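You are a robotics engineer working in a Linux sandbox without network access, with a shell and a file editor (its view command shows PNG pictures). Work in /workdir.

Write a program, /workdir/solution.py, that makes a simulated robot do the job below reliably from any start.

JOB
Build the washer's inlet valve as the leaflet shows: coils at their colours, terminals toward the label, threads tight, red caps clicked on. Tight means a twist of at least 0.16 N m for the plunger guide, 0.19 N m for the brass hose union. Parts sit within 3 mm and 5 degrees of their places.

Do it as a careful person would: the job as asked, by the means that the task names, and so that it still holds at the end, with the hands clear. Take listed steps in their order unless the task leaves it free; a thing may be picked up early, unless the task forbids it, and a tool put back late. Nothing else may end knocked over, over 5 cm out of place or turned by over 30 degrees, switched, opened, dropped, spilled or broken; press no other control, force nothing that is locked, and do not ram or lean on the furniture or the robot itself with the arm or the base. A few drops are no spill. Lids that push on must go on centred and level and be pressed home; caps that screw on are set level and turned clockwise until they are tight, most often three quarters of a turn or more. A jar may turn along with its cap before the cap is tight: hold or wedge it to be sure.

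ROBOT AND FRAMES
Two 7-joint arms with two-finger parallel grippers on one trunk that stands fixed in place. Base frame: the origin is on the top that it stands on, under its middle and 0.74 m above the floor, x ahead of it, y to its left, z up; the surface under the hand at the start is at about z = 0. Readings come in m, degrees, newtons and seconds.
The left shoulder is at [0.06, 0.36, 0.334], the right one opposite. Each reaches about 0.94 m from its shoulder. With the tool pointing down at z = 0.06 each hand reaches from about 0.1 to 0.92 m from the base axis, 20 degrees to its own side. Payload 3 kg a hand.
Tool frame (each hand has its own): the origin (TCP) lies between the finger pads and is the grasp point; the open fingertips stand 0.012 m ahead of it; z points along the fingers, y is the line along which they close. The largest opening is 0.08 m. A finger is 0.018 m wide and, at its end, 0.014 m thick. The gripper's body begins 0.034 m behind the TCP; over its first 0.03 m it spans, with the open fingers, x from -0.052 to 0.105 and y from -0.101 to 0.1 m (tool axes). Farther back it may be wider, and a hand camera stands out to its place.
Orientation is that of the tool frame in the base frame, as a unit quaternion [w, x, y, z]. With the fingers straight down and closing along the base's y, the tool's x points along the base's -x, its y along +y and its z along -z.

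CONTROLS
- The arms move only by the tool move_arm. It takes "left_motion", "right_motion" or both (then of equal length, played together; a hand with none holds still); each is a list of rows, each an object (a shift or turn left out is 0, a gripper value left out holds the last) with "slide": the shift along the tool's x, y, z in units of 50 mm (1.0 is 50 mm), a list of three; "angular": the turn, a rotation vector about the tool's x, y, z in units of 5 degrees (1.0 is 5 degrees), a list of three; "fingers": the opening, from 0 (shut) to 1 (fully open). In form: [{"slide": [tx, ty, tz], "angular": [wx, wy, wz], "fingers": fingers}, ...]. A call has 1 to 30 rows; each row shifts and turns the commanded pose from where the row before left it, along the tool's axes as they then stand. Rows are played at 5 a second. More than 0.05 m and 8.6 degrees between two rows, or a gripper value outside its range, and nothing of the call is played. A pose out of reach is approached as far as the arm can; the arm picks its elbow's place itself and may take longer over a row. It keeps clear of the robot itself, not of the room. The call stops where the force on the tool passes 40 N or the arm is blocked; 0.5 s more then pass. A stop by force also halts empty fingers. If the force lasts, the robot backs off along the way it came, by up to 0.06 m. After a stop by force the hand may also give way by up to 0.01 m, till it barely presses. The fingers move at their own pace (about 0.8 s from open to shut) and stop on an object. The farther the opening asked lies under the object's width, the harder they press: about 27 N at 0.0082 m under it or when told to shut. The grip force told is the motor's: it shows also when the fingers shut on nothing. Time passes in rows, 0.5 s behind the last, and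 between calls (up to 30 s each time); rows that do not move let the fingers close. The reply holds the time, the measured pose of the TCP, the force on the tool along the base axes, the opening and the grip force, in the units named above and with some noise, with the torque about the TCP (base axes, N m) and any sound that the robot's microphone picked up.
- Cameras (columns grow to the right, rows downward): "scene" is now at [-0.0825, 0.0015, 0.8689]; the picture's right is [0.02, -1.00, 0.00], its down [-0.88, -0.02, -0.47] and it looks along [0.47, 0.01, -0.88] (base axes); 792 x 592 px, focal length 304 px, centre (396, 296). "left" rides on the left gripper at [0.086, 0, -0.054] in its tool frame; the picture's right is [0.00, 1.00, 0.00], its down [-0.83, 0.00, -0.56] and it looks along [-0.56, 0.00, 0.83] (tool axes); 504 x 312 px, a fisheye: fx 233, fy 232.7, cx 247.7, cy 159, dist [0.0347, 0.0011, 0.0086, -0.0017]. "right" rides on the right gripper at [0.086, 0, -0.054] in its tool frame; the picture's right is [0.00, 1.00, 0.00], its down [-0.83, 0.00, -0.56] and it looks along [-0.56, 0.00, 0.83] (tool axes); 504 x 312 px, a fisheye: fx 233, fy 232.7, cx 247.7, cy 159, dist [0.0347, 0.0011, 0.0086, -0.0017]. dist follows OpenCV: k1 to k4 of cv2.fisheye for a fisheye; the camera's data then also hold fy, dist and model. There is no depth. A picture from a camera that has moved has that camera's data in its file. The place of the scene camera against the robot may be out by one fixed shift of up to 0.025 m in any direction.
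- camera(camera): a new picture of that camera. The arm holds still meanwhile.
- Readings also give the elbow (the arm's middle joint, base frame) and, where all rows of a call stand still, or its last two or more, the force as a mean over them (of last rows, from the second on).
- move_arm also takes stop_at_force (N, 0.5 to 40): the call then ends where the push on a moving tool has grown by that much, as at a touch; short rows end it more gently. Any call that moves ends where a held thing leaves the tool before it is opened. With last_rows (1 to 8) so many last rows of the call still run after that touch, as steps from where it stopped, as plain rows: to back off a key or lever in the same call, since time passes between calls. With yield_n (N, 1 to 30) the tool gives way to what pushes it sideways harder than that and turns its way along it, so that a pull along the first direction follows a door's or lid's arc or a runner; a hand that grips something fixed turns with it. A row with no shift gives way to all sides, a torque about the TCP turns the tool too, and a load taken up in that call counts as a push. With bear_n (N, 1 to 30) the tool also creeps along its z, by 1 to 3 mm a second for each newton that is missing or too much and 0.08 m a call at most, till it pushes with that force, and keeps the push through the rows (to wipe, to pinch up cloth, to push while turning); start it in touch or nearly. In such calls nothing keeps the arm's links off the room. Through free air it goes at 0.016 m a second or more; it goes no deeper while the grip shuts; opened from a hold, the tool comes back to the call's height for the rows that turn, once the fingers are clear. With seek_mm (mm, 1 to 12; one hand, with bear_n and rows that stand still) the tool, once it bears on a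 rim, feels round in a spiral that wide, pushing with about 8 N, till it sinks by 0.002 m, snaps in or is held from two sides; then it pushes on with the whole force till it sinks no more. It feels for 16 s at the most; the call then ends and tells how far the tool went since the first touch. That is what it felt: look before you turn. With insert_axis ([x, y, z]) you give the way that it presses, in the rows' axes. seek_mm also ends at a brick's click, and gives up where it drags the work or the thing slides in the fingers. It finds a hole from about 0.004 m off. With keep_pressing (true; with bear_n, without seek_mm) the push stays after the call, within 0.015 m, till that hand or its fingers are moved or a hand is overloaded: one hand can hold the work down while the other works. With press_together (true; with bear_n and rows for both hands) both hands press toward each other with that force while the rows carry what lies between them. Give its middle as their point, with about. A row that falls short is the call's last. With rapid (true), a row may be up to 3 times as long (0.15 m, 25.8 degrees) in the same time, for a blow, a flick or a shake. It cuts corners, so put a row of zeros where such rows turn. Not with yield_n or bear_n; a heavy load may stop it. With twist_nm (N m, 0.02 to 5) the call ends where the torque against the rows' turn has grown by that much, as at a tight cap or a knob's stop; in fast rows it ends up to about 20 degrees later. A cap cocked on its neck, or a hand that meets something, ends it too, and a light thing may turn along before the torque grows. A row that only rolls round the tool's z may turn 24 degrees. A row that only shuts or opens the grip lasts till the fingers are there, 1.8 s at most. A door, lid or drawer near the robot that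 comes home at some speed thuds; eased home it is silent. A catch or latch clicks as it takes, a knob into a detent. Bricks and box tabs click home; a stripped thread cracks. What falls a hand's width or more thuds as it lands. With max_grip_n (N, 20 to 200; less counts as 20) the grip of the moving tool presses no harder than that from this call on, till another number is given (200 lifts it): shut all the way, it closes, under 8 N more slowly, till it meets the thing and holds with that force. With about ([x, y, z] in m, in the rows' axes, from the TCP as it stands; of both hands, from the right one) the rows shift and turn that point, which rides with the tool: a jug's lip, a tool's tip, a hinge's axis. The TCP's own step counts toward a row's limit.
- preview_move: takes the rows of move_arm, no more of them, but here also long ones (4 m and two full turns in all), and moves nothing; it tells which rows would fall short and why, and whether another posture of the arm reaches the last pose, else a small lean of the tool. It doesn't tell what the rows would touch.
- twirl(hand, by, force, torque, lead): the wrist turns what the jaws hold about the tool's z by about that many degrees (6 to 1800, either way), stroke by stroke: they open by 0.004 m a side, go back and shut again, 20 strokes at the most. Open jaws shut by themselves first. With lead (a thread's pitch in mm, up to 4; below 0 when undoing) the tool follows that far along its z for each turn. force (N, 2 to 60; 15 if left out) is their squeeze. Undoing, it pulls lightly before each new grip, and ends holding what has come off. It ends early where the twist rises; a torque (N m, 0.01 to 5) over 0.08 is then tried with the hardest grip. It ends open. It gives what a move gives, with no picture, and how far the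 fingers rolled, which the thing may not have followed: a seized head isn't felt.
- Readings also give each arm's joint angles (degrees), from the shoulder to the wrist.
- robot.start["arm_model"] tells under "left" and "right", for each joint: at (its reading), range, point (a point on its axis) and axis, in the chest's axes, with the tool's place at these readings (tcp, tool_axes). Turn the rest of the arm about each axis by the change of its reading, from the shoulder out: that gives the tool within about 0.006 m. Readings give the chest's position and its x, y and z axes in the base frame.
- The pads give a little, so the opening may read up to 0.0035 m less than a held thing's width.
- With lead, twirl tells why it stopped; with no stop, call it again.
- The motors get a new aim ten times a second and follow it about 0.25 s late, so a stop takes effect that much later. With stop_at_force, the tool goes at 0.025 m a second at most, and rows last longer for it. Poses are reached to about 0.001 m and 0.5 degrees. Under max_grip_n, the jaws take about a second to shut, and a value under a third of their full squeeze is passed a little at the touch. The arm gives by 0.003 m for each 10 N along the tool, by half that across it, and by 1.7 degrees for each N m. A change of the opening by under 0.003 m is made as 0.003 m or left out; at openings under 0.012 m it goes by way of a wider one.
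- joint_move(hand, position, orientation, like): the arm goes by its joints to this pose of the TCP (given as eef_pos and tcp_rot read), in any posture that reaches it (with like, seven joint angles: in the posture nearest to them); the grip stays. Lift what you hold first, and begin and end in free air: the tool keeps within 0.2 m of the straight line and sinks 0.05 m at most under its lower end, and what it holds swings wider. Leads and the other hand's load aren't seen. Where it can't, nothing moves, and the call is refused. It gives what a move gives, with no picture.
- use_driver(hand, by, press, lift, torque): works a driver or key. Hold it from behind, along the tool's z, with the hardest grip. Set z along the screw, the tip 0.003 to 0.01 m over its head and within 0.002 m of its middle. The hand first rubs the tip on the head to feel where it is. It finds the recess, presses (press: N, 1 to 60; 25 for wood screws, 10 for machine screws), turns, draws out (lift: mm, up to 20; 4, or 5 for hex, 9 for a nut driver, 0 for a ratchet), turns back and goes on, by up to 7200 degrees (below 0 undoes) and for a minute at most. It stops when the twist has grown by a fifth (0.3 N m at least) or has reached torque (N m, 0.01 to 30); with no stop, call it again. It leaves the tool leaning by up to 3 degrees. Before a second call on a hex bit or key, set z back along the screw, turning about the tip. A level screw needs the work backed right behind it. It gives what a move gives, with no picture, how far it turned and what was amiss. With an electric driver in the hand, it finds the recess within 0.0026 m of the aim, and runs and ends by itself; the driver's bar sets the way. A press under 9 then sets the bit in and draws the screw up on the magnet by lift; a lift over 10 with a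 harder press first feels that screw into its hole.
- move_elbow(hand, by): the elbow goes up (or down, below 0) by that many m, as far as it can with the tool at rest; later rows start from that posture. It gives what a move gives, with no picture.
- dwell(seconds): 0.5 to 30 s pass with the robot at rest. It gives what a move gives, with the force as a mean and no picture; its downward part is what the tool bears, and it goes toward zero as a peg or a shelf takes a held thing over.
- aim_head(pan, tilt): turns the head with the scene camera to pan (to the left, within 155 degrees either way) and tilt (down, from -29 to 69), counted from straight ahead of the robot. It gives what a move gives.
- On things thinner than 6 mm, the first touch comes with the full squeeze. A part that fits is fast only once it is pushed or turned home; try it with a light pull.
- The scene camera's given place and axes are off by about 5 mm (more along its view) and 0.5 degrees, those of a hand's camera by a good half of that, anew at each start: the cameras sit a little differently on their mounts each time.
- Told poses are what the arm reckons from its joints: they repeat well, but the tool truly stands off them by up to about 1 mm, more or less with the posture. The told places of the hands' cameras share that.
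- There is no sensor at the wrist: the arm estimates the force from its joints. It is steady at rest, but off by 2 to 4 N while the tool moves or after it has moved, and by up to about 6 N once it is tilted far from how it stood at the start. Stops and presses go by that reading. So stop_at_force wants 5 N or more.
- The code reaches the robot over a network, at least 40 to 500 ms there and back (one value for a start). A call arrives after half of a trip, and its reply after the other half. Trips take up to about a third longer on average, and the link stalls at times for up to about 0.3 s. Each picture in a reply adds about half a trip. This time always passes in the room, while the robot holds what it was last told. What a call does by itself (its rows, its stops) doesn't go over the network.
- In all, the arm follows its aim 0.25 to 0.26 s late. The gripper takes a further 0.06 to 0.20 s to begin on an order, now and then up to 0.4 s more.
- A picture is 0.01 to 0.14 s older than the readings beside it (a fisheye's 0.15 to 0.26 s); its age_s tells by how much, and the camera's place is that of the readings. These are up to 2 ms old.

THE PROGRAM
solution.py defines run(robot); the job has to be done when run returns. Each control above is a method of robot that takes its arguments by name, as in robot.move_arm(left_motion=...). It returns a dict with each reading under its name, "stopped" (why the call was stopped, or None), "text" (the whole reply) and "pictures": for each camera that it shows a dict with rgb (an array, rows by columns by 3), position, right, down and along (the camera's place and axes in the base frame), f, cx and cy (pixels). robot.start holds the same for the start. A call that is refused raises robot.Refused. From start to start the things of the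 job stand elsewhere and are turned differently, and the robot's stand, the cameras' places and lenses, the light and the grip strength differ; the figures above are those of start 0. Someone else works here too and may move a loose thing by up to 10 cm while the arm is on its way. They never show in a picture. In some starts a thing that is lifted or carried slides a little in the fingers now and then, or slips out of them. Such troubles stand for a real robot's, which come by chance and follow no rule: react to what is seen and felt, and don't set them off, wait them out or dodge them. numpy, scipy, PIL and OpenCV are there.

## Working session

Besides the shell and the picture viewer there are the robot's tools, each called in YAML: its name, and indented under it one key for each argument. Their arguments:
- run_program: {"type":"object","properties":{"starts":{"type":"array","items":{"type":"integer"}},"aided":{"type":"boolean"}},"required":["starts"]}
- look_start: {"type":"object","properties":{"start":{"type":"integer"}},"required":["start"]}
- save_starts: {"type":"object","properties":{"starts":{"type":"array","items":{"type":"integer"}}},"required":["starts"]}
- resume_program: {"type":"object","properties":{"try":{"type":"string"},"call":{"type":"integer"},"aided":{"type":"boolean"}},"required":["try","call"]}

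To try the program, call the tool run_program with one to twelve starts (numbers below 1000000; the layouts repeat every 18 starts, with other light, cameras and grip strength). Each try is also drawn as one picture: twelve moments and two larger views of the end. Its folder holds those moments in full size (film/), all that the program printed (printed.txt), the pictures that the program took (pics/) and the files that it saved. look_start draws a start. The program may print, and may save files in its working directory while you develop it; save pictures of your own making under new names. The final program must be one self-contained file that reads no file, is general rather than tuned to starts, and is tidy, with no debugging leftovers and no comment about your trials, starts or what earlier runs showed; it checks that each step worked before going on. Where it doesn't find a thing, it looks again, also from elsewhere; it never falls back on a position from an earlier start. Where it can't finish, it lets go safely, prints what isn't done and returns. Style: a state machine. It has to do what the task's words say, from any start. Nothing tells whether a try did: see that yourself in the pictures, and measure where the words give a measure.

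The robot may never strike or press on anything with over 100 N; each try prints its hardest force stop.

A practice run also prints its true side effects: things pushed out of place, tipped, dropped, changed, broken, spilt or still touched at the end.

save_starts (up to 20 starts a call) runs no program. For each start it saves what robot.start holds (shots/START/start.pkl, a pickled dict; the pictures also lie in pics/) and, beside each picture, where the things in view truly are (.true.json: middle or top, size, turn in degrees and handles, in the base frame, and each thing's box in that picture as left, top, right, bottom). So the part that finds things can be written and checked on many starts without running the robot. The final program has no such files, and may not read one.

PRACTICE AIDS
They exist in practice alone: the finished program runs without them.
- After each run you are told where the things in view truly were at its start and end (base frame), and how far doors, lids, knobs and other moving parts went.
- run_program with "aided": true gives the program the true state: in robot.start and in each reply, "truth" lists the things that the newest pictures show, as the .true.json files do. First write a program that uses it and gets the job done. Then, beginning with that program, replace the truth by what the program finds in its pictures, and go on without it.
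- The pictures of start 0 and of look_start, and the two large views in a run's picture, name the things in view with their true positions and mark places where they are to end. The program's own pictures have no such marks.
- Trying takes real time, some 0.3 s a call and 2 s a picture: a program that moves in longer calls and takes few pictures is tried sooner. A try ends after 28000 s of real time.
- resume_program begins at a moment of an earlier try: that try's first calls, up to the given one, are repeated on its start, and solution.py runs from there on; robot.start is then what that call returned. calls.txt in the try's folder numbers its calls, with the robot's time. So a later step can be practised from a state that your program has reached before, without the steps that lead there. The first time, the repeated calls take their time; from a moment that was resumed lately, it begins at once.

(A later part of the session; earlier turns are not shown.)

run_program:
  starts: [1]

```text
start 1: the program ran to its end; ended at 136 s after 115 calls; force stops 0; side effects: none; picture: runs/024_start1/film.png
truly, at the start (base frame, m): rubber diaphragm middle [0.168, 0.264, 0.011], turned 99.0 degrees; steel plunger middle [0.199, 0.202, 0.021], turned 99.0 degrees; blue coil middle [0.271, -0.294, 0.017], turned -94.0 degrees; rubber diaphragm middle [0.213, 0.271, 0.011], turned 99.0 degrees; steel plunger middle [0.248, 0.21, 0.021], turned 99.0 degrees; yellow coil middle [0.345, -0.308, 0.017], turned -108.0 degrees; rubber diaphragm middle [0.259, 0.278, 0.011], turned 99.0 degrees; steel plunger middle [0.297, 0.218, 0.021], turned 99.0 degrees; green coil middle [0.196, -0.278, 0.017], turned -98.0 degrees; clamp bar middle [0.461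, 0.012, 0.017], turned -90.0 degrees; flow limiter middle [0.311, 0.287, 0.017], turned 99.0 degrees; mesh strainer middle [0.366, 0.229, 0.015], turned 99.0 degrees; plunger guide middle [0.206, -0.213, 0.033], turned 78.0 degrees; plunger guide middle [0.271, -0.226, 0.033], turned 78.0 degrees; plunger guide middle [0.335, -0.24, 0.033], turned 78.0 degrees; push cap middle [0.402, -0.254, 0.012], turned 78.0 degrees
truly, at the end (base frame, m): rubber diaphragm middle [0.168, 0.264, 0.011], turned 99.0 degrees; steel plunger middle [0.199, 0.202, 0.021], turned 99.0 degrees; blue coil middle [0.271, -0.294, 0.017], turned -94.0 degrees; rubber diaphragm middle [0.213, 0.271, 0.011], turned 99.0 degrees; steel plunger middle [0.248, 0.21, 0.021], turned 99.0 degrees; yellow coil middle [0.345, -0.308, 0.017], turned -108.0 degrees; rubber diaphragm middle [0.259, 0.278, 0.011], turned 99.0 degrees; steel plunger middle [0.297, 0.218, 0.021], turned 99.0 degrees; green coil middle [0.196, -0.278, 0.017], turned -98.0 degrees; clamp bar middle [0.461, 0.012, 0.017], turned -90.0 degrees; flow limiter middle [0.311, 0.287, 0.017], turned 99.0 degrees; mesh strainer middle [0.366, 0.229, 0.015], turned 99.0 degrees; plunger guide middle [0.206, -0.213, 0.033], turned 78.0 degrees; plunger guide middle [0.271, -0.226, 0.033], turned 78.0 degrees; plunger guide middle [0.335, -0.24, 0.033], turned 78.0 degrees; push cap middle [0.402, -0.254, 0.012], turned 78.0 degrees
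(365, 58, 160) 90 land [0.2 0.7 0.2] [-1. -1.  0.]
 x steps [ 0.1  0.4 -0.3] [ 0.   0.4 -0.2] [-0.1  0.4 -0.3] [ 0.8  0.1 -0.1] [ 0.5  0.1 -0.2] [ 0.4  0.2 -0.2] [ 0.2  0.1 -0.2] [ 0.1  0.1 -0.2] [-0.1  0.2 -0.2]
 kick z3 [ 0.1  0.2 -0.3] [ 0.   0.3 -0.2] [-0.1  0.3 -0.1] [-0.2  0.3 -0.2] [-1. -1.  0.]
 kick z10 [ 0.3  0.3 -0.7] [-0.3  0.1 -0.1] [-0.1  0.4  0.5] [-0.3  0.5  0. ] [-1. -1. -2.]
 kick x3 [-0.4  0.4 -0.1] [-0.2  0.4 -0.1] [-0.2  0.4 -0.1] [ 0.   0.3 -0.4] [-0.1  0.3 -0.5] [-0.2  0.5 -0.5] [-1. -1. -2.]
 down2 [ 0.2  0.7 -0.1] [-0.1  0.6 -0.3] [ 0.2  0.6 -0.5] [-0.1  0.6 -0.4] [-0.1  0.6 -0.3] [ 0.2  0.6 -0.3] [ 0.   0.7 -0.4] [ 0.1  0.8 -0.5] [-1. -1. -2.]
 down slow [ 0.3  0.  -0.4] [-0.1 -0.2  0.4] [0.  0.1 0. ] [ 0.2 -0.1 -0.1] [ 0.2 -0.1  0. ] [ 0.5 -0.2  0.3] [-0. -2.  0.]
(365, -58, 160) -60 land [ 0.1 -0.1  0.2] [1. 2. 1.]
 x steps [-0.2  0.2  0.4] [-0.4  0.2  0.3] [0.4 0.2 0.1] [0.2 0.3 0.2] [0.1 0.3 0.2] [-0.1  0.3  0.2] [-0.2  0.3  0.2] [-0.4  0.3  0.2] [-0.6  0.3  0.2]
 kick z3 [ 0.4  0.2 -0.1] [-0.6  0.  -0.2] [-0.5 -0.1 -0.5] [-0.2 -0.1 -0.1] [1. 2. 3.]
 kick z10 [-0.2  0.  -0.6] [-0.2 -0.1  0.2] [-0.3  0.  -0.5] [-0.2  0.1 -0.4] [1. 2. 3.]
 kick x3 [-0.1  0.  -0.4] [-0.1  0.  -0.5] [-0.1  0.  -0.5] [-0.1 -0.6 -0.3] [-0.2  0.3 -0.3] [-0.1 -0.1 -0.4] [1. 2. 3.]
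 down2 [-0.3 -0.2 -0.2] [-0.1 -0.1 -0.2] [-0.2 -0.1 -0.1] [-0.1 -0.2  0.4] [-0.4  0.  -0.5] [-0.2  0.1 -0.6] [ 0.  -0.1 -0.3] [ 0.1  0.2 -0.4] [1. 2. 3.]
 down slow [ 0.   0.  -0.1] [-0.2  0.  -0.2] [-0.1  0.2 -0.2] [-0.2 -0.1 -0.3] [ 0.  -0.1  0.1] [-0.3  0.  -0.3] [3. 2. 3.]
(303, 0, 160) 0 land [-0.5  0.1 -0.4] [2. 1. 1.]
 x steps [-0.6 -0.1 -0.4] [ 0.4 -0.1 -0.2] [ 0.1 -0.2 -0.3] [ 0.1 -0.2 -0.3] [-0.  -0.2 -0.3] [-0.2 -0.2 -0.3] [-0.3 -0.2 -0.3] [-0.5 -0.2 -0.3] [ 0.2 -0.2 -0.4]
 kick z3 [-0.2 -0.4  0. ] [ 0.  -0.3 -0.1] [ 0.  -0.3 -0.3] [ 0.2 -0.3 -0.1] [2. 1. 0.]
 kick z10 [ 0.1 -0.3 -0.3] [-0.3 -0.4 -0.4] [-0.5  0.1 -0.6] [-0.4 -0.8 -0.1] [2. 1. 0.]
 kick x3 [ 0.1 -0.6  0.2] [-0.3 -0.6 -0.4] [-0.5 -0.6 -0.5] [ 0.1 -0.8 -0.3] [-0.3 -0.6 -0.1] [-0.1 -0.4  0.1] [2. 1. 0.]
 down2 [ 0.2 -0.1 -0.4] [ 0.2 -0.4 -0.4] [ 0.  -0.1 -0.6] [ 0.  -0.  -0.5] [ 0.  -0.1 -0.1] [0.1 0.  0.1] [ 0.1  0.  -0.1] [ 0.2 -0.2 -0.3] [2. 1. 0.]
 down slow [ 0.  -0.3 -0.2] [ 0.  -0.1 -0.2] [-0.1 -0.  -0.2] [-0.1 -0.1 -0.3] [ 0.1 -0.1 -0.1] [0.  0.1 0.2] [3. 1. 0.]
```

```bash
cd /workdir; ls w w/src; cat w/build.sh; cat w/src/a_head.py w/src/b_shape.py w/src/c_models.py
```

```text
w:
a.png
b.png
ba0.py
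build.sh
c.png
d.png
dev.py
geo.py
lf0.png
lf1.png
lf2.png
lf_all.png
lib0.py
lib1.py
mech.py
mont.py
ov0.png
ov1.png
ov2.png
r_data.py
r_servo.py
show.sh
sol.py
src
t1.py
t10.py
t11.py
t2.py
t3.py
t4.py
t5.py
t6.py
t7.py
t8.py
t9.py

w/src:
a_head.py
b_shape.py
c_models.py
d_view.py
e_room.py
f_arm.py
cd /workdir; cat w/src/*.py > w/sol.py; if [ -n "$1" ]; then cat w/sol.py $1 > solution.py; fi
"""Builds the washer's inlet valve. Lengths are in mm, angles in degrees, poses are 4 x 4 matrices."""
import itertools
from dataclasses import dataclass, field

import cv2
import numpy as np
from scipy.spatial.transform import Rotation

UP = np.array([0.0, 0.0, 1.0])


# ---------------------------------------------------------------- poses

def turn(axis, angle):
    """The pose that turns by angle about the axis 'x', 'y' or 'z'."""
    i, j = {'x': (1, 2), 'y': (2, 0), 'z': (0, 1)}[axis]
    pose = np.eye(4)
    pose[i, i] = pose[j, j] = np.cos(np.radians(angle))
    pose[j, i] = np.sin(np.radians(angle))
    pose[i, j] = -pose[j, i]
    return pose


def shift(x=0.0, y=0.0, z=0.0):
    pose = np.eye(4)
    pose[:3, 3] = x, y, z
    return pose


def inverse(pose):
    back = np.eye(4)
    back[:3, :3] = pose[:3, :3].T
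    back[:3, 3] = -pose[:3, :3].T @ pose[:3, 3]
    return back


def apply(pose, points):
    return np.asarray(points, float) @ pose[:3, :3].T + pose[:3, 3]


def nudge(step):
    """The pose of a shift step[:3] and a rotation vector step[3:]."""
    pose = shift(*step[:3])
    pose[:3, :3] = Rotation.from_rotvec(np.radians(step[3:])).as_matrix()
    return pose


def rotation_vector(pose):
    return np.degrees(Rotation.from_matrix(pose[:3, :3]).as_rotvec())


def heading(vector):
    return np.degrees(np.arctan2(vector[1], vector[0]))


def wrap(angle):
    return (angle + 180) % 360 - 180


def length(vectors):
    return np.sqrt(np.sum(np.square(vectors), axis=-1))


def apart(a, b):
    """The level distance between two poses."""
    return length(a[:2, 3] - b[:2, 3])


# ---------------------------------------------------------------- shapes

class Shape:
    """A rigid body made of cones and boxes, with the edges and paints that a camera sees of it."""

    def __init__(self, spacing=1.5):
        self.spacing = spacing
        self.cones, self.boxes, self.paints = [], [], []
        self.edges = np.zeros((0, 7))     # point, tangent, number of its curve
        self.skin = np.zeros((0, 4))      # point, number of its paint or -1

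    def _edge(self, points, tangents):
        number = self.edges[-1, 6] + 1 if len(self.edges) else 0
        rows = np.column_stack([points, np.broadcast_to(tangents, points.shape), np.full(len(points), number)])
        self.edges = np.vstack([self.edges, rows])

    def patch(self, points, paint):
        if paint and paint not in self.paints:
            self.paints.append(paint)
        points = np.reshape(points, (-1, 3))
        number = self.paints.index(paint) if paint else -1
        self.skin = np.vstack([self.skin, np.column_stack([points, np.full(len(points), number)])])
        return self

    @staticmethod
    def circle(radius, z, at, spacing):
        count = 4 * int(np.ceil(max(radius, 0.1) * np.pi / 2 / spacing))
        angle = (np.arange(count) + 0.5) * 2 * np.pi / count
        cos, sin = np.cos(angle), np.sin(angle)
        return (np.column_stack([at[0] + radius * cos, at[1] + radius * sin, np.full(count, z)]),
                np.column_stack([-sin, cos, 0 * cos]))

    def _between(self, low, high, spacing):
        count = max(1, int(round((high - low) / spacing)))
        return low + (np.arange(count) + 0.5) * (high - low) / count

    def ring(self, radius, z, at=(0, 0), paint=None):
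        """A level circular edge, and the paint seen within it."""
        self._edge(*self.circle(radius, z, at, min(self.spacing, radius / 2.5)))
        if paint:
            self.patch(self.circle(radius / 2, z, at, radius / 3)[0], paint)
        return self

    def line(self, start, end):
        start, end = np.array(start, float), np.array(end, float)
        size = length(end - start)
        self._edge(start + np.outer(self._between(0, size, self.spacing), end - start) / size, (end - start) / size)
        return self

    def frame(self, x, y, z, corner=0):
        """A level rectangle of edges, without its rounded corners."""
        for side in x:
            self.line((side, y[0] + corner, z), (side, y[1] - corner, z))
        for side in y:
            self.line((x[0] + corner, side, z), (x[1] - corner, side, z))
        return self

    def cone(self, radius, z, paint=None, at=(0, 0), rims=(0, 1)):
        """A solid of revolution between two heights; rims names the ends that show as edges."""
        radius = np.broadcast_to(radius, 2).astype(float)
        self.cones.append((*at, *radius, *z))
        for end in rims:
            self.ring(radius[end], z[end], at)
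        for height in self._between(*z, 2.5 * self.spacing):
            self.patch(self.circle(np.interp(height, z, radius), height, at, 2.5 * self.spacing)[0], paint)
        for end in (0, 1):
            self.patch(self.circle(radius[end], z[end], at, 2.5 * self.spacing)[0], None)
        return self

    def box(self, x, y, z, paint=None, corner=0, edges='top'):
        """A solid box; edges is None, 'top' or 'all'."""
        spans = np.array([x, y, z], float)
        self.boxes.append(spans)
        if edges:
            self.frame(x, y, z[1], corner)
        if edges == 'all':
            self.frame(x, y, z[0], corner)
            for u, v in itertools.product(x, y):
                self.line((u, v, z[0] + corner), (u, v, z[1] - corner))
        inner = [self._between(*span, 3 * self.spacing) for span in spans]
        for ends in itertools.product((False, True), repeat=3):
            if any(ends):
                grid = [span if end else steps for span, steps, end in zip(spans, inner, ends)]
                self.patch(list(itertools.product(*grid)), paint if sum(ends) == 1 else None)
        return self

    @property
    def middle(self):
        return (self.skin[:, :3].min(0) + self.skin[:, :3].max(0)) / 2

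    def outline(self, eye):
        """All edges that may show from eye, the cones' silhouettes among them."""
        rows = [self.edges]
        for number, (x, y, r0, r1, z0, z1) in enumerate(self.cones):
            slope = (r1 - r0) / (z1 - z0)
            away = np.hypot(eye[0] - x, eye[1] - y)
            share = (r0 + slope * (eye[2] - z0)) / max(away, 1e-6)
            if abs(share) < 1 and z1 - z0 >= 3:
                z = self._between(z0 + 0.5, z1 - 0.5, self.spacing)
                radius = r0 + slope * (z - z0)
                for side in (-1, 1):
                    angle = np.arctan2(eye[1] - y, eye[0] - x) + side * np.arccos(share)
                    cos, sin = np.cos(angle), np.sin(angle)
                    row = np.empty((len(z), 7))
                    row[:, 0], row[:, 1], row[:, 2] = x + radius * cos, y + radius * sin, z
                    row[:, 3:] = slope * cos, slope * sin, 1, -1 - number
                    rows.append(row)
        return np.vstack(rows)

    def hides(self, points, eye, swell=-0.35):
        """Which points lie behind or in the shape, swollen by so much, as seen from eye."""
        ray = eye - points
        ray = np.where(np.abs(ray) < 1e-9, 1e-9, ray)
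        hidden = np.zeros(len(points), bool)
        for spans in self.boxes:
            a, b = (spans[:, 0] - swell - points) / ray, (spans[:, 1] + swell - points) / ray
            hidden |= np.maximum(np.minimum(a, b).max(1), 0) < np.minimum(np.maximum(a, b).min(1), 1)
        level = np.sum(ray[:, :2] ** 2, axis=1)
        for x, y, r0, r1, z0, z1 in self.cones:
            a, b = (z0 - swell - points[:, 2]) / ray[:, 2], (z1 + swell - points[:, 2]) / ray[:, 2]
            first, last = np.maximum(np.minimum(a, b), 0), np.minimum(np.maximum(a, b), 1)
            dx, dy = points[:, 0] - x, points[:, 1] - y
            t = np.clip(-(dx * ray[:, 0] + dy * ray[:, 1]) / level, first, last)
            radius = r0 + (r1 - r0) * (points[:, 2] + t * ray[:, 2] - z0) / (z1 - z0)
            hidden |= (first < last) & (np.hypot(dx + t * ray[:, 0], dy + t * ray[:, 1]) < radius + swell)
        return hidden


@dataclass(eq=False)
class Thing:
    shape: Shape
    pose: np.ndarray

    @property
    def middle(self):
        return apply(self.pose, self.shape.middle)

    def hides(self, points, eye, swell=0.5):
        back = inverse(self.pose)
        return self.shape.hides(apply(back, points), apply(back, eye), swell)


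    def solids(self):
        """The corners of each of its boxes and cones."""
        solids = [list(itertools.product(*spans)) for spans in self.shape.boxes]
        solids += [np.vstack([Shape.circle(r0, z0, (x, y), 2)[0], Shape.circle(r1, z1, (x, y), 2)[0]])
                   for x, y, r0, r1, z0, z1 in self.shape.cones]
        return [apply(self.pose, solid) for solid in solids]


# ---------------------------------------------------------------- the valve and its parts

SEAT_Y = (58.0, 0.0, -58.0)
POST_Y = (102.0, -102.0)
INLET_X = -62.0
TRAY_FLOOR, TRAY_RIM, REST_TOP = 4.0, 13.0, 14.0
COLOURS = ('blue', 'yellow', 'green')


def disc(radius, z):
    return Shape.circle(radius, z, (0, 0), radius / 2)[0]


def valve_shape():
    """The valve's body on its board: the origin is on the bench under the middle seat, the label lies toward -x."""
    shape = Shape(2.0)
    shape.box((-97, 53), (-125, 125), (0, 11.5), 'dark', corner=5).frame((-97, 53), (-125, 125), 0, 5)
    shape.box((-94, -82.3), (-108.5, 108.5), (11, 12.3), 'light')
    shape.box((-18, 18), (-110, 110), (12, 37), 'light', edges=None)
    shape.box((-60, -18), (-12.5, 12.5), (12, 30), 'light', edges=None)
    shape.cone(13.5, (12, 52), 'light', (INLET_X, 0), rims=(1,)).ring(9.5, 52, (INLET_X, 0))
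    for y in SEAT_Y:
        shape.cone(12.7, (37, 50), 'light', (0, y)).ring(11, 50, (0, y))
        shape.box((18, 44), (y - 6, y + 6), (19, 31), edges=None)
    for y in POST_Y:
        shape.cone(5.6, (37, 89.5), 'light', (0, y)).cone(3.6, (89.5, 105), 'light', (0, y), rims=(1,))
    for x, y in itertools.product((-89.3, 45.2), (-117.4, 117.4)):
        shape.ring(4, 13, (x, y))
    return shape


def coil_shape(colour):
    """The origin is under the bore; the terminals point toward -x."""
    shape = Shape(1.5).box((-18, 18), (-18, 18), (0, 26), edges='all').ring(8.3, 26).patch(disc(14, 26), colour)
    shape.patch(list(itertools.product((18,), (-12, 0, 12), (8, 18))), colour)
    shape.patch(list(itertools.product((-6, 0, 6), (-18, 18), (10, 17))), 'dull')
    shape.box((-23, -18), (-11, 11), (6, 20), 'dark', edges=None)
    for y in (-5, 5):
        shape.box((-31, -23), (y - 0.5, y + 0.5), (11, 16), edges=None).patch([(x, y, 16) for x in (-26, -28, -30)], 'glint')
    return shape


def bar_shape():
    shape = Shape(2.0).box((-14.2, 14.2), (-112.2, 112.2), (0, 5))
    shape.patch(list(itertools.product((-11, 11), range(-105, 106, 10), (5,))), 'bright')
    for y in SEAT_Y:
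        shape.ring(8.3, 5, (0, y))
    for y in POST_Y:
        shape.ring(3.8, 5, (0, y))
    return shape


def rests_shape():
    return Shape().box((-22, 22), (-88, -72), (0, REST_TOP)).box((-22, 22), (72, 88), (0, REST_TOP))


VALVE = valve_shape()
SHAPES = {
    'diaphragm': Shape(0.8).patch(disc(6.4, 14), 'bright').cone(10, (0, 2), rims=(1,)).cone(7.75, (2, 14), rims=(1,))
    .ring(4.9, 14, paint='dark'),
    'plunger': Shape(0.8).cone(5, (0, 34), rims=(1,)).patch(disc(2.5, 34), 'bright'),
    'guide': Shape(1.2).cone(7.85, (21, 57), 'grey').patch(disc(12.5, 21), 'grey').cone(17, (0, 21), 'dark'),
    'cap': Shape(0.8).cone(7.85, (0, 15), 'red').patch(disc(4, 15), 'red'),
    'limiter': Shape(0.8).cone(9.2, (0, 25), 'orange').ring(6.7, 25, paint='dark').patch(disc(7.9, 25), 'orange'),
    'strainer': Shape(0.8).cone(6, (0, 6), rims=()).cone(9.2, (6, 7.5), rims=(1,))
    .cone((7.5, 6), (7.5, 21), 'grey', rims=(1,)).patch(disc(3.5, 21), 'bright'),
    'union': Shape(1.2).cone(17.4, (0, 19), 'brass').cone(13, (19, 39), 'brass', rims=(1,))
    .cone((13, 6.8), (39, 43), 'brass', rims=()).cone(6.7, (43, 56), 'brass', rims=(1,)).ring(4.2, 56),
    'bar': bar_shape(),
    **{f'{colour} coil': coil_shape(colour) for colour in COLOURS},
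}
```

```bash
cd /workdir; cat w/src/d_view.py w/src/e_room.py w/src/f_arm.py
```

```text
# ---------------------------------------------------------------- seeing

def ramp(value, zero, one):
    return np.clip((value - zero) / (one - zero), 0, 1)


# The hue of each paint, its leeway, and the saturations between which it begins to count.
HUES = {'red': (-3, 16, 0.25, 0.5), 'orange': (-39, 14, 0.36, 0.55), 'brass': (-72, 11, 0.3, 0.48),
        'yellow': (-81, 12, 0.55, 0.85), 'green': (-148, 28, 0.12, 0.4), 'blue': (132, 28, 0.2, 0.45),
        'bench': (-60, 22, 0.04, 0.12), 'tray': (141, 35, 0.04, 0.1)}


class View:
    """A picture with its camera.

    mount is the camera's true pose in its told one, white is how it shows white; covers are things that block it."""

    def __init__(self, picture, mount=None, white=1.0, covers=()):
        axes = np.array([picture['right'], picture['down'], picture['along']], float).T
        self.told = shift(*np.array(picture['position']) * 1000)
        self.told[:3, :3] = Rotation.from_matrix(axes).as_matrix()
        self.remount(np.eye(4) if mount is None else mount)
        self.white, self.covers = white, list(covers)
        self.focal = np.array([picture['f'], picture.get('fy', picture['f'])])
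        self.centre = np.array([picture['cx'], picture['cy']])
        self.dist = np.array(picture['dist']) if picture.get('model') == 'fisheye' else None
        self.rgb = np.asarray(picture['rgb'])
        self.size = np.array(self.rgb.shape[1::-1])
        self._maps = {}

    def remount(self, mount):
        self.pose = self.told @ mount
        self.eye = self.pose[:3, 3]

    def pixels(self, local):
        """Where points given in the camera's axes show."""
        off = np.hypot(local[..., 0], local[..., 1]) + 1e-9
        if self.dist is None:
            scale = 1 / np.maximum(local[..., 2], 1e-3)
        else:
            angle = np.arctan2(off, local[..., 2])
            scale = angle * (1 + angle ** 2 * np.polyval(self.dist[::-1], np.minimum(angle, 1.4) ** 2)) / off
        return local[..., :2] * scale[..., None] * self.focal + self.centre

    def project(self, points):
        return self.pixels((np.asarray(points, float) - self.eye) @ self.pose[:3, :3])

    def shows(self, pixels, border=3):
        inside = np.all((pixels >= border) & (pixels <= self.size - 1 - border), axis=-1)
        return inside if self.dist is None else inside & (length(pixels - self.centre) < 1.15 * self.focal[0])

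    def map(self, name):
        """A picture derived from this one: 'tone', 'grain' or the likeness to a paint."""
        if name not in self._maps:
            self._maps[name] = self._derive(name).astype(np.float32)
        return self._maps[name]

    def _derive(self, name):
        if name == 'rgb':
            return self.rgb
        if name == 'clear':
            mask = np.zeros(self.rgb.shape[:2], np.uint8)
            for corners in (solid for cover in self.covers for solid in cover.solids()):
                cv2.fillConvexPoly(mask, cv2.convexHull(np.round(self.project(corners)).astype(np.int32)), 1)
            return self.shows(np.dstack(np.indices(mask.shape)[::-1])) & (cv2.dilate(mask, np.ones((3, 3))) == 0)
        if name == 'tone':
            return np.log(cv2.GaussianBlur(self.rgb.astype(np.float32), (0, 0), 0.6) + 25)
        if name == 'grain':
            gx, gy = (cv2.Scharr(self.map('tone'), cv2.CV_32F, *order, scale=1 / 32) for order in ((1, 0), (0, 1)))
            xx, yy, xy = (cv2.GaussianBlur((a * b).mean(2), (0, 0), 0.6) for a, b in ((gx, gx), (gy, gy), (gx, gy)))
            return np.dstack([xx - yy, 2 * xy]) / (xx + yy + 0.025 ** 2)[..., None]
        if name == 'lighter':
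            tone = self.map('tone').mean(2)
            return tone - cv2.GaussianBlur(tone, (0, 0), 15)
        if name == 'light':
            return ramp(self.map('lighter'), -0.1, 0.25)
        if name == 'dark':
            return ramp(self.map('lighter'), 0.1, -0.25)
        if name == 'glint':
            red = self.map('tone')[..., 0]
            return ramp(cv2.dilate(red - cv2.medianBlur(red, 5), np.ones((3, 3))), 0.04, 0.15)
        if name == 'chroma':
            logs = np.log(cv2.GaussianBlur(self.rgb.astype(np.float32), (0, 0), 0.9) / self.white + 10)
            return logs[..., ::2] - logs[..., 1:2]
        chroma = self.map('chroma')
        if name == 'grey':
            return ramp(length(chroma - (-0.03, 0.05)), 0.16, 0.07)
        if name == 'dull':
            return ramp(length(chroma), 0.45, 0.25)
        if name == 'bright':
            return self.map('grey') * self.map('light')
        hue, leeway, pale, full = HUES[name]
        off = wrap(np.degrees(np.arctan2(chroma[..., 1], chroma[..., 0])) - hue)
        return ramp(np.abs(off), 1.6 * leeway, 0.6 * leeway) * ramp(length(chroma), pale, full)

    def sample(self, name, pixels):
        count = pixels.size // 2
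        table = np.zeros((count // 512 + 1, 512, 2), np.float32)
        table.reshape(-1, 2)[:count] = pixels.reshape(-1, 2)
        values = cv2.remap(self.map(name), table, None, cv2.INTER_LINEAR)
        return values.reshape(-1, *values.shape[2:])[:count].reshape(pixels.shape[:-1] + values.shape[2:])

    def visible(self, thing, rows, others=()):
        """The rows (points first) of a thing that show, with their pixels."""
        rows = rows[~thing.shape.hides(rows[:, :3], apply(inverse(thing.pose), self.eye))]
        for other in others:
            rows = rows[~other.hides(apply(thing.pose, rows[:, :3]), self.eye)]
        return rows, self.project(apply(thing.pose, rows[:, :3]))

    def edges(self, thing, others=()):
        """The visible edge rows of a thing, with their pixels and their normals in the picture."""
        rows, pixels = self.visible(thing, thing.shape.outline(apply(inverse(thing.pose), self.eye)), others)
        along = self.project(apply(thing.pose, rows[:, :3] + 0.1 * rows[:, 3:6])) - pixels
        return rows, pixels, along[:, ::-1] * (1, -1) / (length(along)[:, None] + 1e-9)

    def match(self, thing, others=(), offsets=np.zeros((1, 2))):
        """How well a thing's edges and paints agree with the picture when moved by each offset in pixels.

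        Gives the scores, from 0 to 1, and the share of the thing that the others and the covers leave in sight."""
        rows, pixels, normals = self.edges(thing, others)
        if len(rows) < 8:
            return np.zeros((2, len(offsets)))
        share = len(rows) / len(self.visible(thing, thing.shape.outline(apply(inverse(thing.pose), self.eye)))[0])

        def mean(name, at, factors=None):
            some = np.s_[::1 + len(at) // (40 if factors is None else 100)]
            spots = offsets[:, None] + at[some]
            values = self.sample(name, spots)
            values = values if factors is None else np.einsum('npk,pk->np', values, factors[some])
            clear = self.sample('clear', spots)
            return (values * clear).sum(1) / (clear.sum(1) + 1e-3), clear.mean(1)

        doubled = np.column_stack([normals[:, 0] ** 2 - normals[:, 1] ** 2, 2 * normals[:, 0] * normals[:, 1]])
        edge, clear = mean('grain', pixels, doubled)
        skin, spots = self.visible(thing, thing.shape.skin[thing.shape.skin[:, 3] >= 0], others)
        paints = [mean(thing.shape.paints[int(number)], spots[skin[:, 3] == number]) for number in np.unique(skin[:, 3])]
        paint = np.prod([0.1 + 0.9 * (1 - (1 - value) * (seen > 0.1)) for value, seen in paints], axis=0)
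        return np.maximum(edge, 0) * paint ** (1 / max(len(paints), 1)), share * clear

    def trace(self, thing, others, reach):
        """Pairs each edge point of a thing with the picture's edge within reach pixels across it.

        Gives the edge rows, the pixels found, the normals and a weight for each."""
        rows, pixels, normals = self.edges(thing, others)
        rows, pixels, normals = (array[self.shows(pixels)] for array in (rows, pixels, normals))
        if not len(rows):
            return rows, pixels, normals, np.zeros(0)
        steps = np.arange(-np.ceil(reach) - 1, np.ceil(reach) + 1.1, 0.5)
        across = pixels[:, None] + steps[:, None] * normals[:, None]
        along = 0.7 * normals[:, None, ::-1] * (1, -1)
        colour = sum(self.sample('rgb', across + side * along) for side in (-1, 0, 1)) / 3
        slope = length(colour[:, 2:] - colour[:, :-2])
        before, here, after = slope[:, :-2], slope[:, 1:-1], slope[:, 2:]
        offset = steps[2:-2] + 0.25 * np.clip((before - after) / np.minimum(before - 2 * here + after, -1e-6), -1, 1)
        contrast = here / (colour.mean((1, 2))[:, None] + 25)
        merit = np.sqrt(contrast) * np.exp(-(offset / reach) ** 2) * (here >= before) * (here >= after)
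        best = np.arange(len(rows)), merit.argmax(1)
        weight = (merit[best] > 0) * contrast[best] ** 2 / (contrast[best] ** 2 + 0.1 ** 2)
        return rows, pixels + offset[best][:, None] * normals, normals, weight


def fit(thing, views, spread, others=(), reaches=(3, 2, 1.2, 1.2), mount=None, seeds=None):
    """Moves a thing onto its edges in the views.

    spread tells how far it is likely to be off along and about the base axes. With mount, the camera's mount is fitted
    too, and given back. seeds are the thing as each view alone shows it: the first edges are taken from them."""
    spread = np.concatenate([spread, [3, 3, 3, 0.4, 0.4, 0.4] if mount is not None else np.zeros(6)])
    free, step = np.flatnonzero(spread), np.zeros(12)
    start, pivot = thing.pose, shift(*thing.pose[:3, 3])

    def place(step):
        thing.pose = pivot @ nudge(step[:6]) @ inverse(pivot) @ start
        if mount is not None:
            for view in views:
                view.remount(mount @ nudge(step[6:]))

    def errors(step):
        place(step)
        return np.concatenate([np.sum((view.project(apply(thing.pose, rows[:, :3])) - found) * normals, axis=1)
                               for view, (rows, found, normals, _) in zip(views, traces)])

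    for reach in reaches:
        traces = [view.trace(seed, [*others, *view.covers], 1.5 if seeds else reach)
                  for view, seed in zip(views, seeds or itertools.repeat(thing))]
        seeds = None
        weight = np.concatenate([trace[3] for trace in traces])
        error = errors(step)
        slopes = np.column_stack([(errors(step + 0.01 * np.eye(12)[k]) - error) / 0.01 for k in free])
        change = np.zeros(len(free))
        for _ in range(6):
            weighted = slopes.T * weight / (1 + ((error + slopes @ change) / (0.5 * reach)) ** 2)
            change = -np.linalg.solve(weighted @ slopes + np.diag(spread[free] ** -2.0),
                                      weighted @ error + step[free] / spread[free] ** 2)
        step[free] += change
        place(step)
    return None if mount is None else mount @ nudge(step[6:])


def grid(low, high, step):
    """Level points between two corners."""
    return np.dstack(np.meshgrid(*(np.arange(a, b + step / 2, step) for a, b in zip(low, high)), 0.0)).reshape(-1, 3)


def scan(views, shape, attitude, places, others=()):
    """Scores a shape, turned by attitude, at each of the places. Near views count for more."""
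    total, weights = np.zeros((2, len(places)))
    middle = apply(attitude, shape.middle)
    painted = apply(attitude, shape.skin[shape.skin[:, 3] == 0, :3])
    for view in views:
        pixels, distance = view.project(places + middle), length(places + middle - view.eye)
        seen = np.flatnonzero(view.shows(pixels, 6))
        if not len(seen):
            continue
        probes = view.project(places[seen, None] + painted[np.linspace(0, len(painted) - 1, 6).astype(int)])
        likely = seen[view.sample(shape.paints[0], probes).max(1) > 0.2]
        score, sight = np.zeros((2, len(places)))
        sight[seen] = view.sample('clear', probes).mean(1)
        cells = np.floor((pixels[likely] - pixels[seen].mean(0)) / 24 + 0.5) @ (1, 1000)
        for cell in np.unique(cells):
            group = likely[cells == cell]
            centre = places[group].mean(0)
            score[group], sight[group] = view.match(Thing(shape, shift(*centre) @ attitude), others,
                                                    pixels[group] - view.project(centre + middle))
        weight = sight ** 2 * (distance / 200) ** -3
        total += weight * score
        weights += weight
    return total / (weights + 0.05)


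def rate(views, thing, others=()):
    """How well the views show a thing where it is."""
    place = thing.pose[:3, 3]
    return scan(views, thing.shape, shift(*-place) @ thing.pose, place[None], others)[0]


def spot(views, shape, attitudes, places, count=1, others=()):
    """The likeliest poses of a shape that stands at one of the places, as pairs of a score and a thing."""
    scores = np.array([scan(views, shape, attitude, places, others) for attitude in attitudes])
    found = []
    for _ in range(count):
        which, where = np.unravel_index(scores.argmax(), scores.shape)
        if scores[which, where] <= 0:
            break
        thing = Thing(shape, shift(*places[where]) @ attitudes[which])
        near = [view for view in views if view.shows(view.project(thing.middle))]
        fit(thing, near, [1.5, 1.5, 0, 0, 0, 6 * (len(attitudes) > 1)], others, (2.5, 1.5, 1.2))
        found.append((rate(near, thing, others), thing))
        scores[:, length(places - places[where]) < 12] = 0
    return sorted(found, key=lambda pair: -pair[0])

# ---------------------------------------------------------------- room to move

DOWN = turn('y', 180)
LENS = np.array([86.0, 0.0, -54.0])
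LENS_AXIS = np.array([-0.56, 0.0, 0.83])


def tool_pose(point, yaw=0.0, tilt=0.0):
    """The tool pointing down; a positive tilt swings the fingers toward the side of the hand's camera."""
    return shift(*point) @ turn('z', yaw) @ turn('y', tilt) @ DOWN


def fingers_shape(opening):
    shape = Shape(1.0)
    for side in (-1, 1):
        for inner, outer, z in ((0, 14.5, (3, 12)), (0, 17, (-5, 3)), (5, 21.5, (-14, -5)), (8, 27, (-34, -14))):
            shape.box((-9, 9), sorted(side * (opening / 2 + np.array([inner, outer]))), z, edges=None)
    return shape


def palm_shape():
    shape = Shape(2.0)
    for x, y, z in (((-20, 20), 102, (-60, -34)), ((-30, 30), 102, (-110, -60)), ((-52, -20), 18, (-90, -45)),
                    ((70, 105), 13, (-80, -46)), ((20, 80), 9, (-100, -66))):
        shape.box(x, (-y, y), z, edges=None)
    return shape.cone(52, (-200, -110), rims=())


PALM = palm_shape().skin[:, :3]


def hand_points(opening):
    return np.vstack([PALM, fingers_shape(opening).skin[:, :3]])


class Relief:
    """The height of everything on the bench, on a grid of 1 mm, also grown sideways by a margin."""
    ORIGIN, SIZE = np.array([-100, -1100]), (900, 2200)

    def __init__(self, things, wall=None):
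        self.grids = {0: np.zeros(self.SIZE, np.float32)}
        for thing in things:
            solids = [list(itertools.product(*spans)) for spans in thing.shape.boxes]
            solids += [np.vstack([Shape.circle(r0, z0, (x, y), 2)[0], Shape.circle(r1, z1, (x, y), 2)[0]])
                       for x, y, r0, r1, z0, z1 in thing.shape.cones]
            for solid in solids:
                self._raise(apply(thing.pose, solid))
        if wall is not None:
            x, y = np.ogrid[:self.SIZE[0], :self.SIZE[1]]
            behind = (x + self.ORIGIN[0] - wall[0, 3]) * wall[0, 0] + (y + self.ORIGIN[1] - wall[1, 3]) * wall[1, 0]
            np.maximum(self.grids[0], np.clip(behind * 1.7, 0, 270), out=self.grids[0])

    def _raise(self, corners):
        cells = corners[:, :2] - self.ORIGIN
        low = np.clip(np.floor(cells.min(0)).astype(int), 0, self.SIZE)
        high = np.clip(np.ceil(cells.max(0)).astype(int) + 1, 0, self.SIZE)
        part = self.grids[0][low[0]:high[0], low[1]:high[1]]
        if part.size:
            mask = np.zeros(part.shape, np.uint8)
            cv2.fillConvexPoly(mask, cv2.convexHull(np.round((cells - low)[:, ::-1] * 16).astype(np.int32)), 1, shift=4)
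            np.maximum(part, mask * corners[:, 2].max(), out=part)

    def height(self, points, margin=0):
        if margin not in self.grids:
            disc = cv2.getStructuringElement(cv2.MORPH_ELLIPSE, (2 * margin + 1, 2 * margin + 1))
            self.grids[margin] = cv2.dilate(self.grids[0], disc)
        cells = np.clip(np.round(points[..., :2] - self.ORIGIN).astype(int), 0, np.array(self.SIZE) - 1)
        return self.grids[margin][cells[..., 0], cells[..., 1]]

    def gap(self, points, margin=0):
        """How far the points could sink before one of them touches."""
        return np.min(points[..., 2] - self.height(points, margin))


# ---------------------------------------------------------------- the arms

class Trouble(Exception):
    """A step did not go as planned."""


class Arm:
    NEAREST, FARTHEST = 275, 790      # the wrist's level distance from the shoulder that the arm works in
    WRIST = np.array([0.0, 0.0, -207.0])

    def __init__(self, robot, side):
        self.robot, self.side = robot, side
        self.sign = 1 if side == 'left' else -1
        self.shoulder = np.array([60.0, 360.0 * self.sign])
        self.reading = robot.start
        self.mount, self.white = None, 1.0

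    def call(self, control, **arguments):
        self.reading = getattr(self.robot, control)(**arguments)
        return self.reading

    @property
    def pose(self):
        w, x, y, z = self.reading[f'{self.side}_tcp_rot']
        pose = shift(*np.array(self.reading[f'{self.side}_eef_pos']) * 1000)
        pose[:3, :3] = Rotation.from_quat([x, y, z, w]).as_matrix()
        return pose

    @property
    def opening(self):
        return self.reading[f'{self.side}_gripper_width'] * 1000

    def look(self):
        picture = self.robot.camera(camera=self.side)['pictures'][self.side]
        return View(picture, self.mount, self.white, [Thing(fingers_shape(self.opening), self.pose)])

    def spoke(self, pose):
        """The level way from the shoulder to the wrist."""
        return apply(pose, self.WRIST)[:2] - self.shoulder

    def split(self, pose):
        """A pose's yaw, counted the way the last joint can turn, and its lean as a rotation vector."""
        _, _, z, w = Rotation.from_matrix((pose @ DOWN)[:3, :3]).as_quat()
        middle = heading(self.spoke(pose)) - 45 * self.sign
        yaw = middle + wrap(np.degrees(2 * np.arctan2(z, w)) - middle)
        return yaw, rotation_vector(turn('z', -yaw) @ pose @ DOWN)

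    def strain(self, pose):
        """From 0 for an easy pose to 1 at the limit of what the arm is likely to reach."""
        spoke = self.spoke(pose)
        roll = abs(self.split(pose)[0] - heading(spoke) + 45 * self.sign)
        return max(0, (roll - 100) / 50, (self.NEAREST + 30 - length(spoke)) / 30,
                   (length(spoke) - self.FARTHEST + 60) / 60)

    def line(self, start, goal, step=45.0, angle=8.0):
        """The poses along the straight way from start to goal."""
        (yaw0, lean0), (yaw1, lean1) = self.split(start), self.split(goal)
        way = goal[:3, 3] - start[:3, 3]
        count = int(np.ceil(max(1e-3, length(way) / step, np.hypot(yaw1 - yaw0, length(lean1 - lean0)) / angle)))
        return [shift(*start[:3, 3] + share * way) @ turn('z', yaw0 + share * (yaw1 - yaw0))
                @ nudge([0, 0, 0, *lean0 + share * (lean1 - lean0)]) @ DOWN
                for share in np.arange(1, count + 1) / count]

    def route(self, start, goal, relief, points, lowest=0.0):
        """Up, across and down to goal, so that the points, which ride with the tool, pass over everything."""
        across, ends = [], min(length(self.spoke(start)), length(self.spoke(goal)), self.NEAREST + 10)
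        for pose in self.line(start, goal, 15, 4)[:-1]:
            spoke = self.spoke(pose)
            across.append(shift(*spoke * max(0, ends / length(spoke) - 1)) @ pose)
        across = [start, *across, goal]
        level = max(lowest, *(pose[2, 3] + 12 - relief.gap(apply(pose, points), 9) for pose in across))
        stops = [shift(z=max(0, level - pose[2, 3])) @ pose for pose in across[:-1:2] + [goal]]
        poses = [start]
        for stop in stops + [goal]:
            if np.abs(stop - poses[-1]).max() > 1e-3:
                poses += self.line(poses[-1], stop, 45, 8.4)
        return poses[1:]

    def rows(self, poses, opening=None):
        rows, last = [], self.pose
        for pose in poses:
            step = inverse(last) @ pose
            rows.append({'slide': (step[:3, 3] / 50).tolist(), 'angular': (rotation_vector(step) / 5).tolist()})
            if opening is not None:
                rows[-1]['fingers'] = float(np.clip(opening / 80, 0, 1))
            last = pose
        return rows

    def follow(self, poses, opening=None, **options):
        """Plays the poses. Gives why it was stopped, or None."""
        rows = self.rows(poses, opening)
        for first in range(0, len(rows), 30):
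            if self.call('move_arm', **{f'{self.side}_motion': rows[first:first + 30]}, **options)['stopped']:
                return self.reading['stopped']
        return None
```

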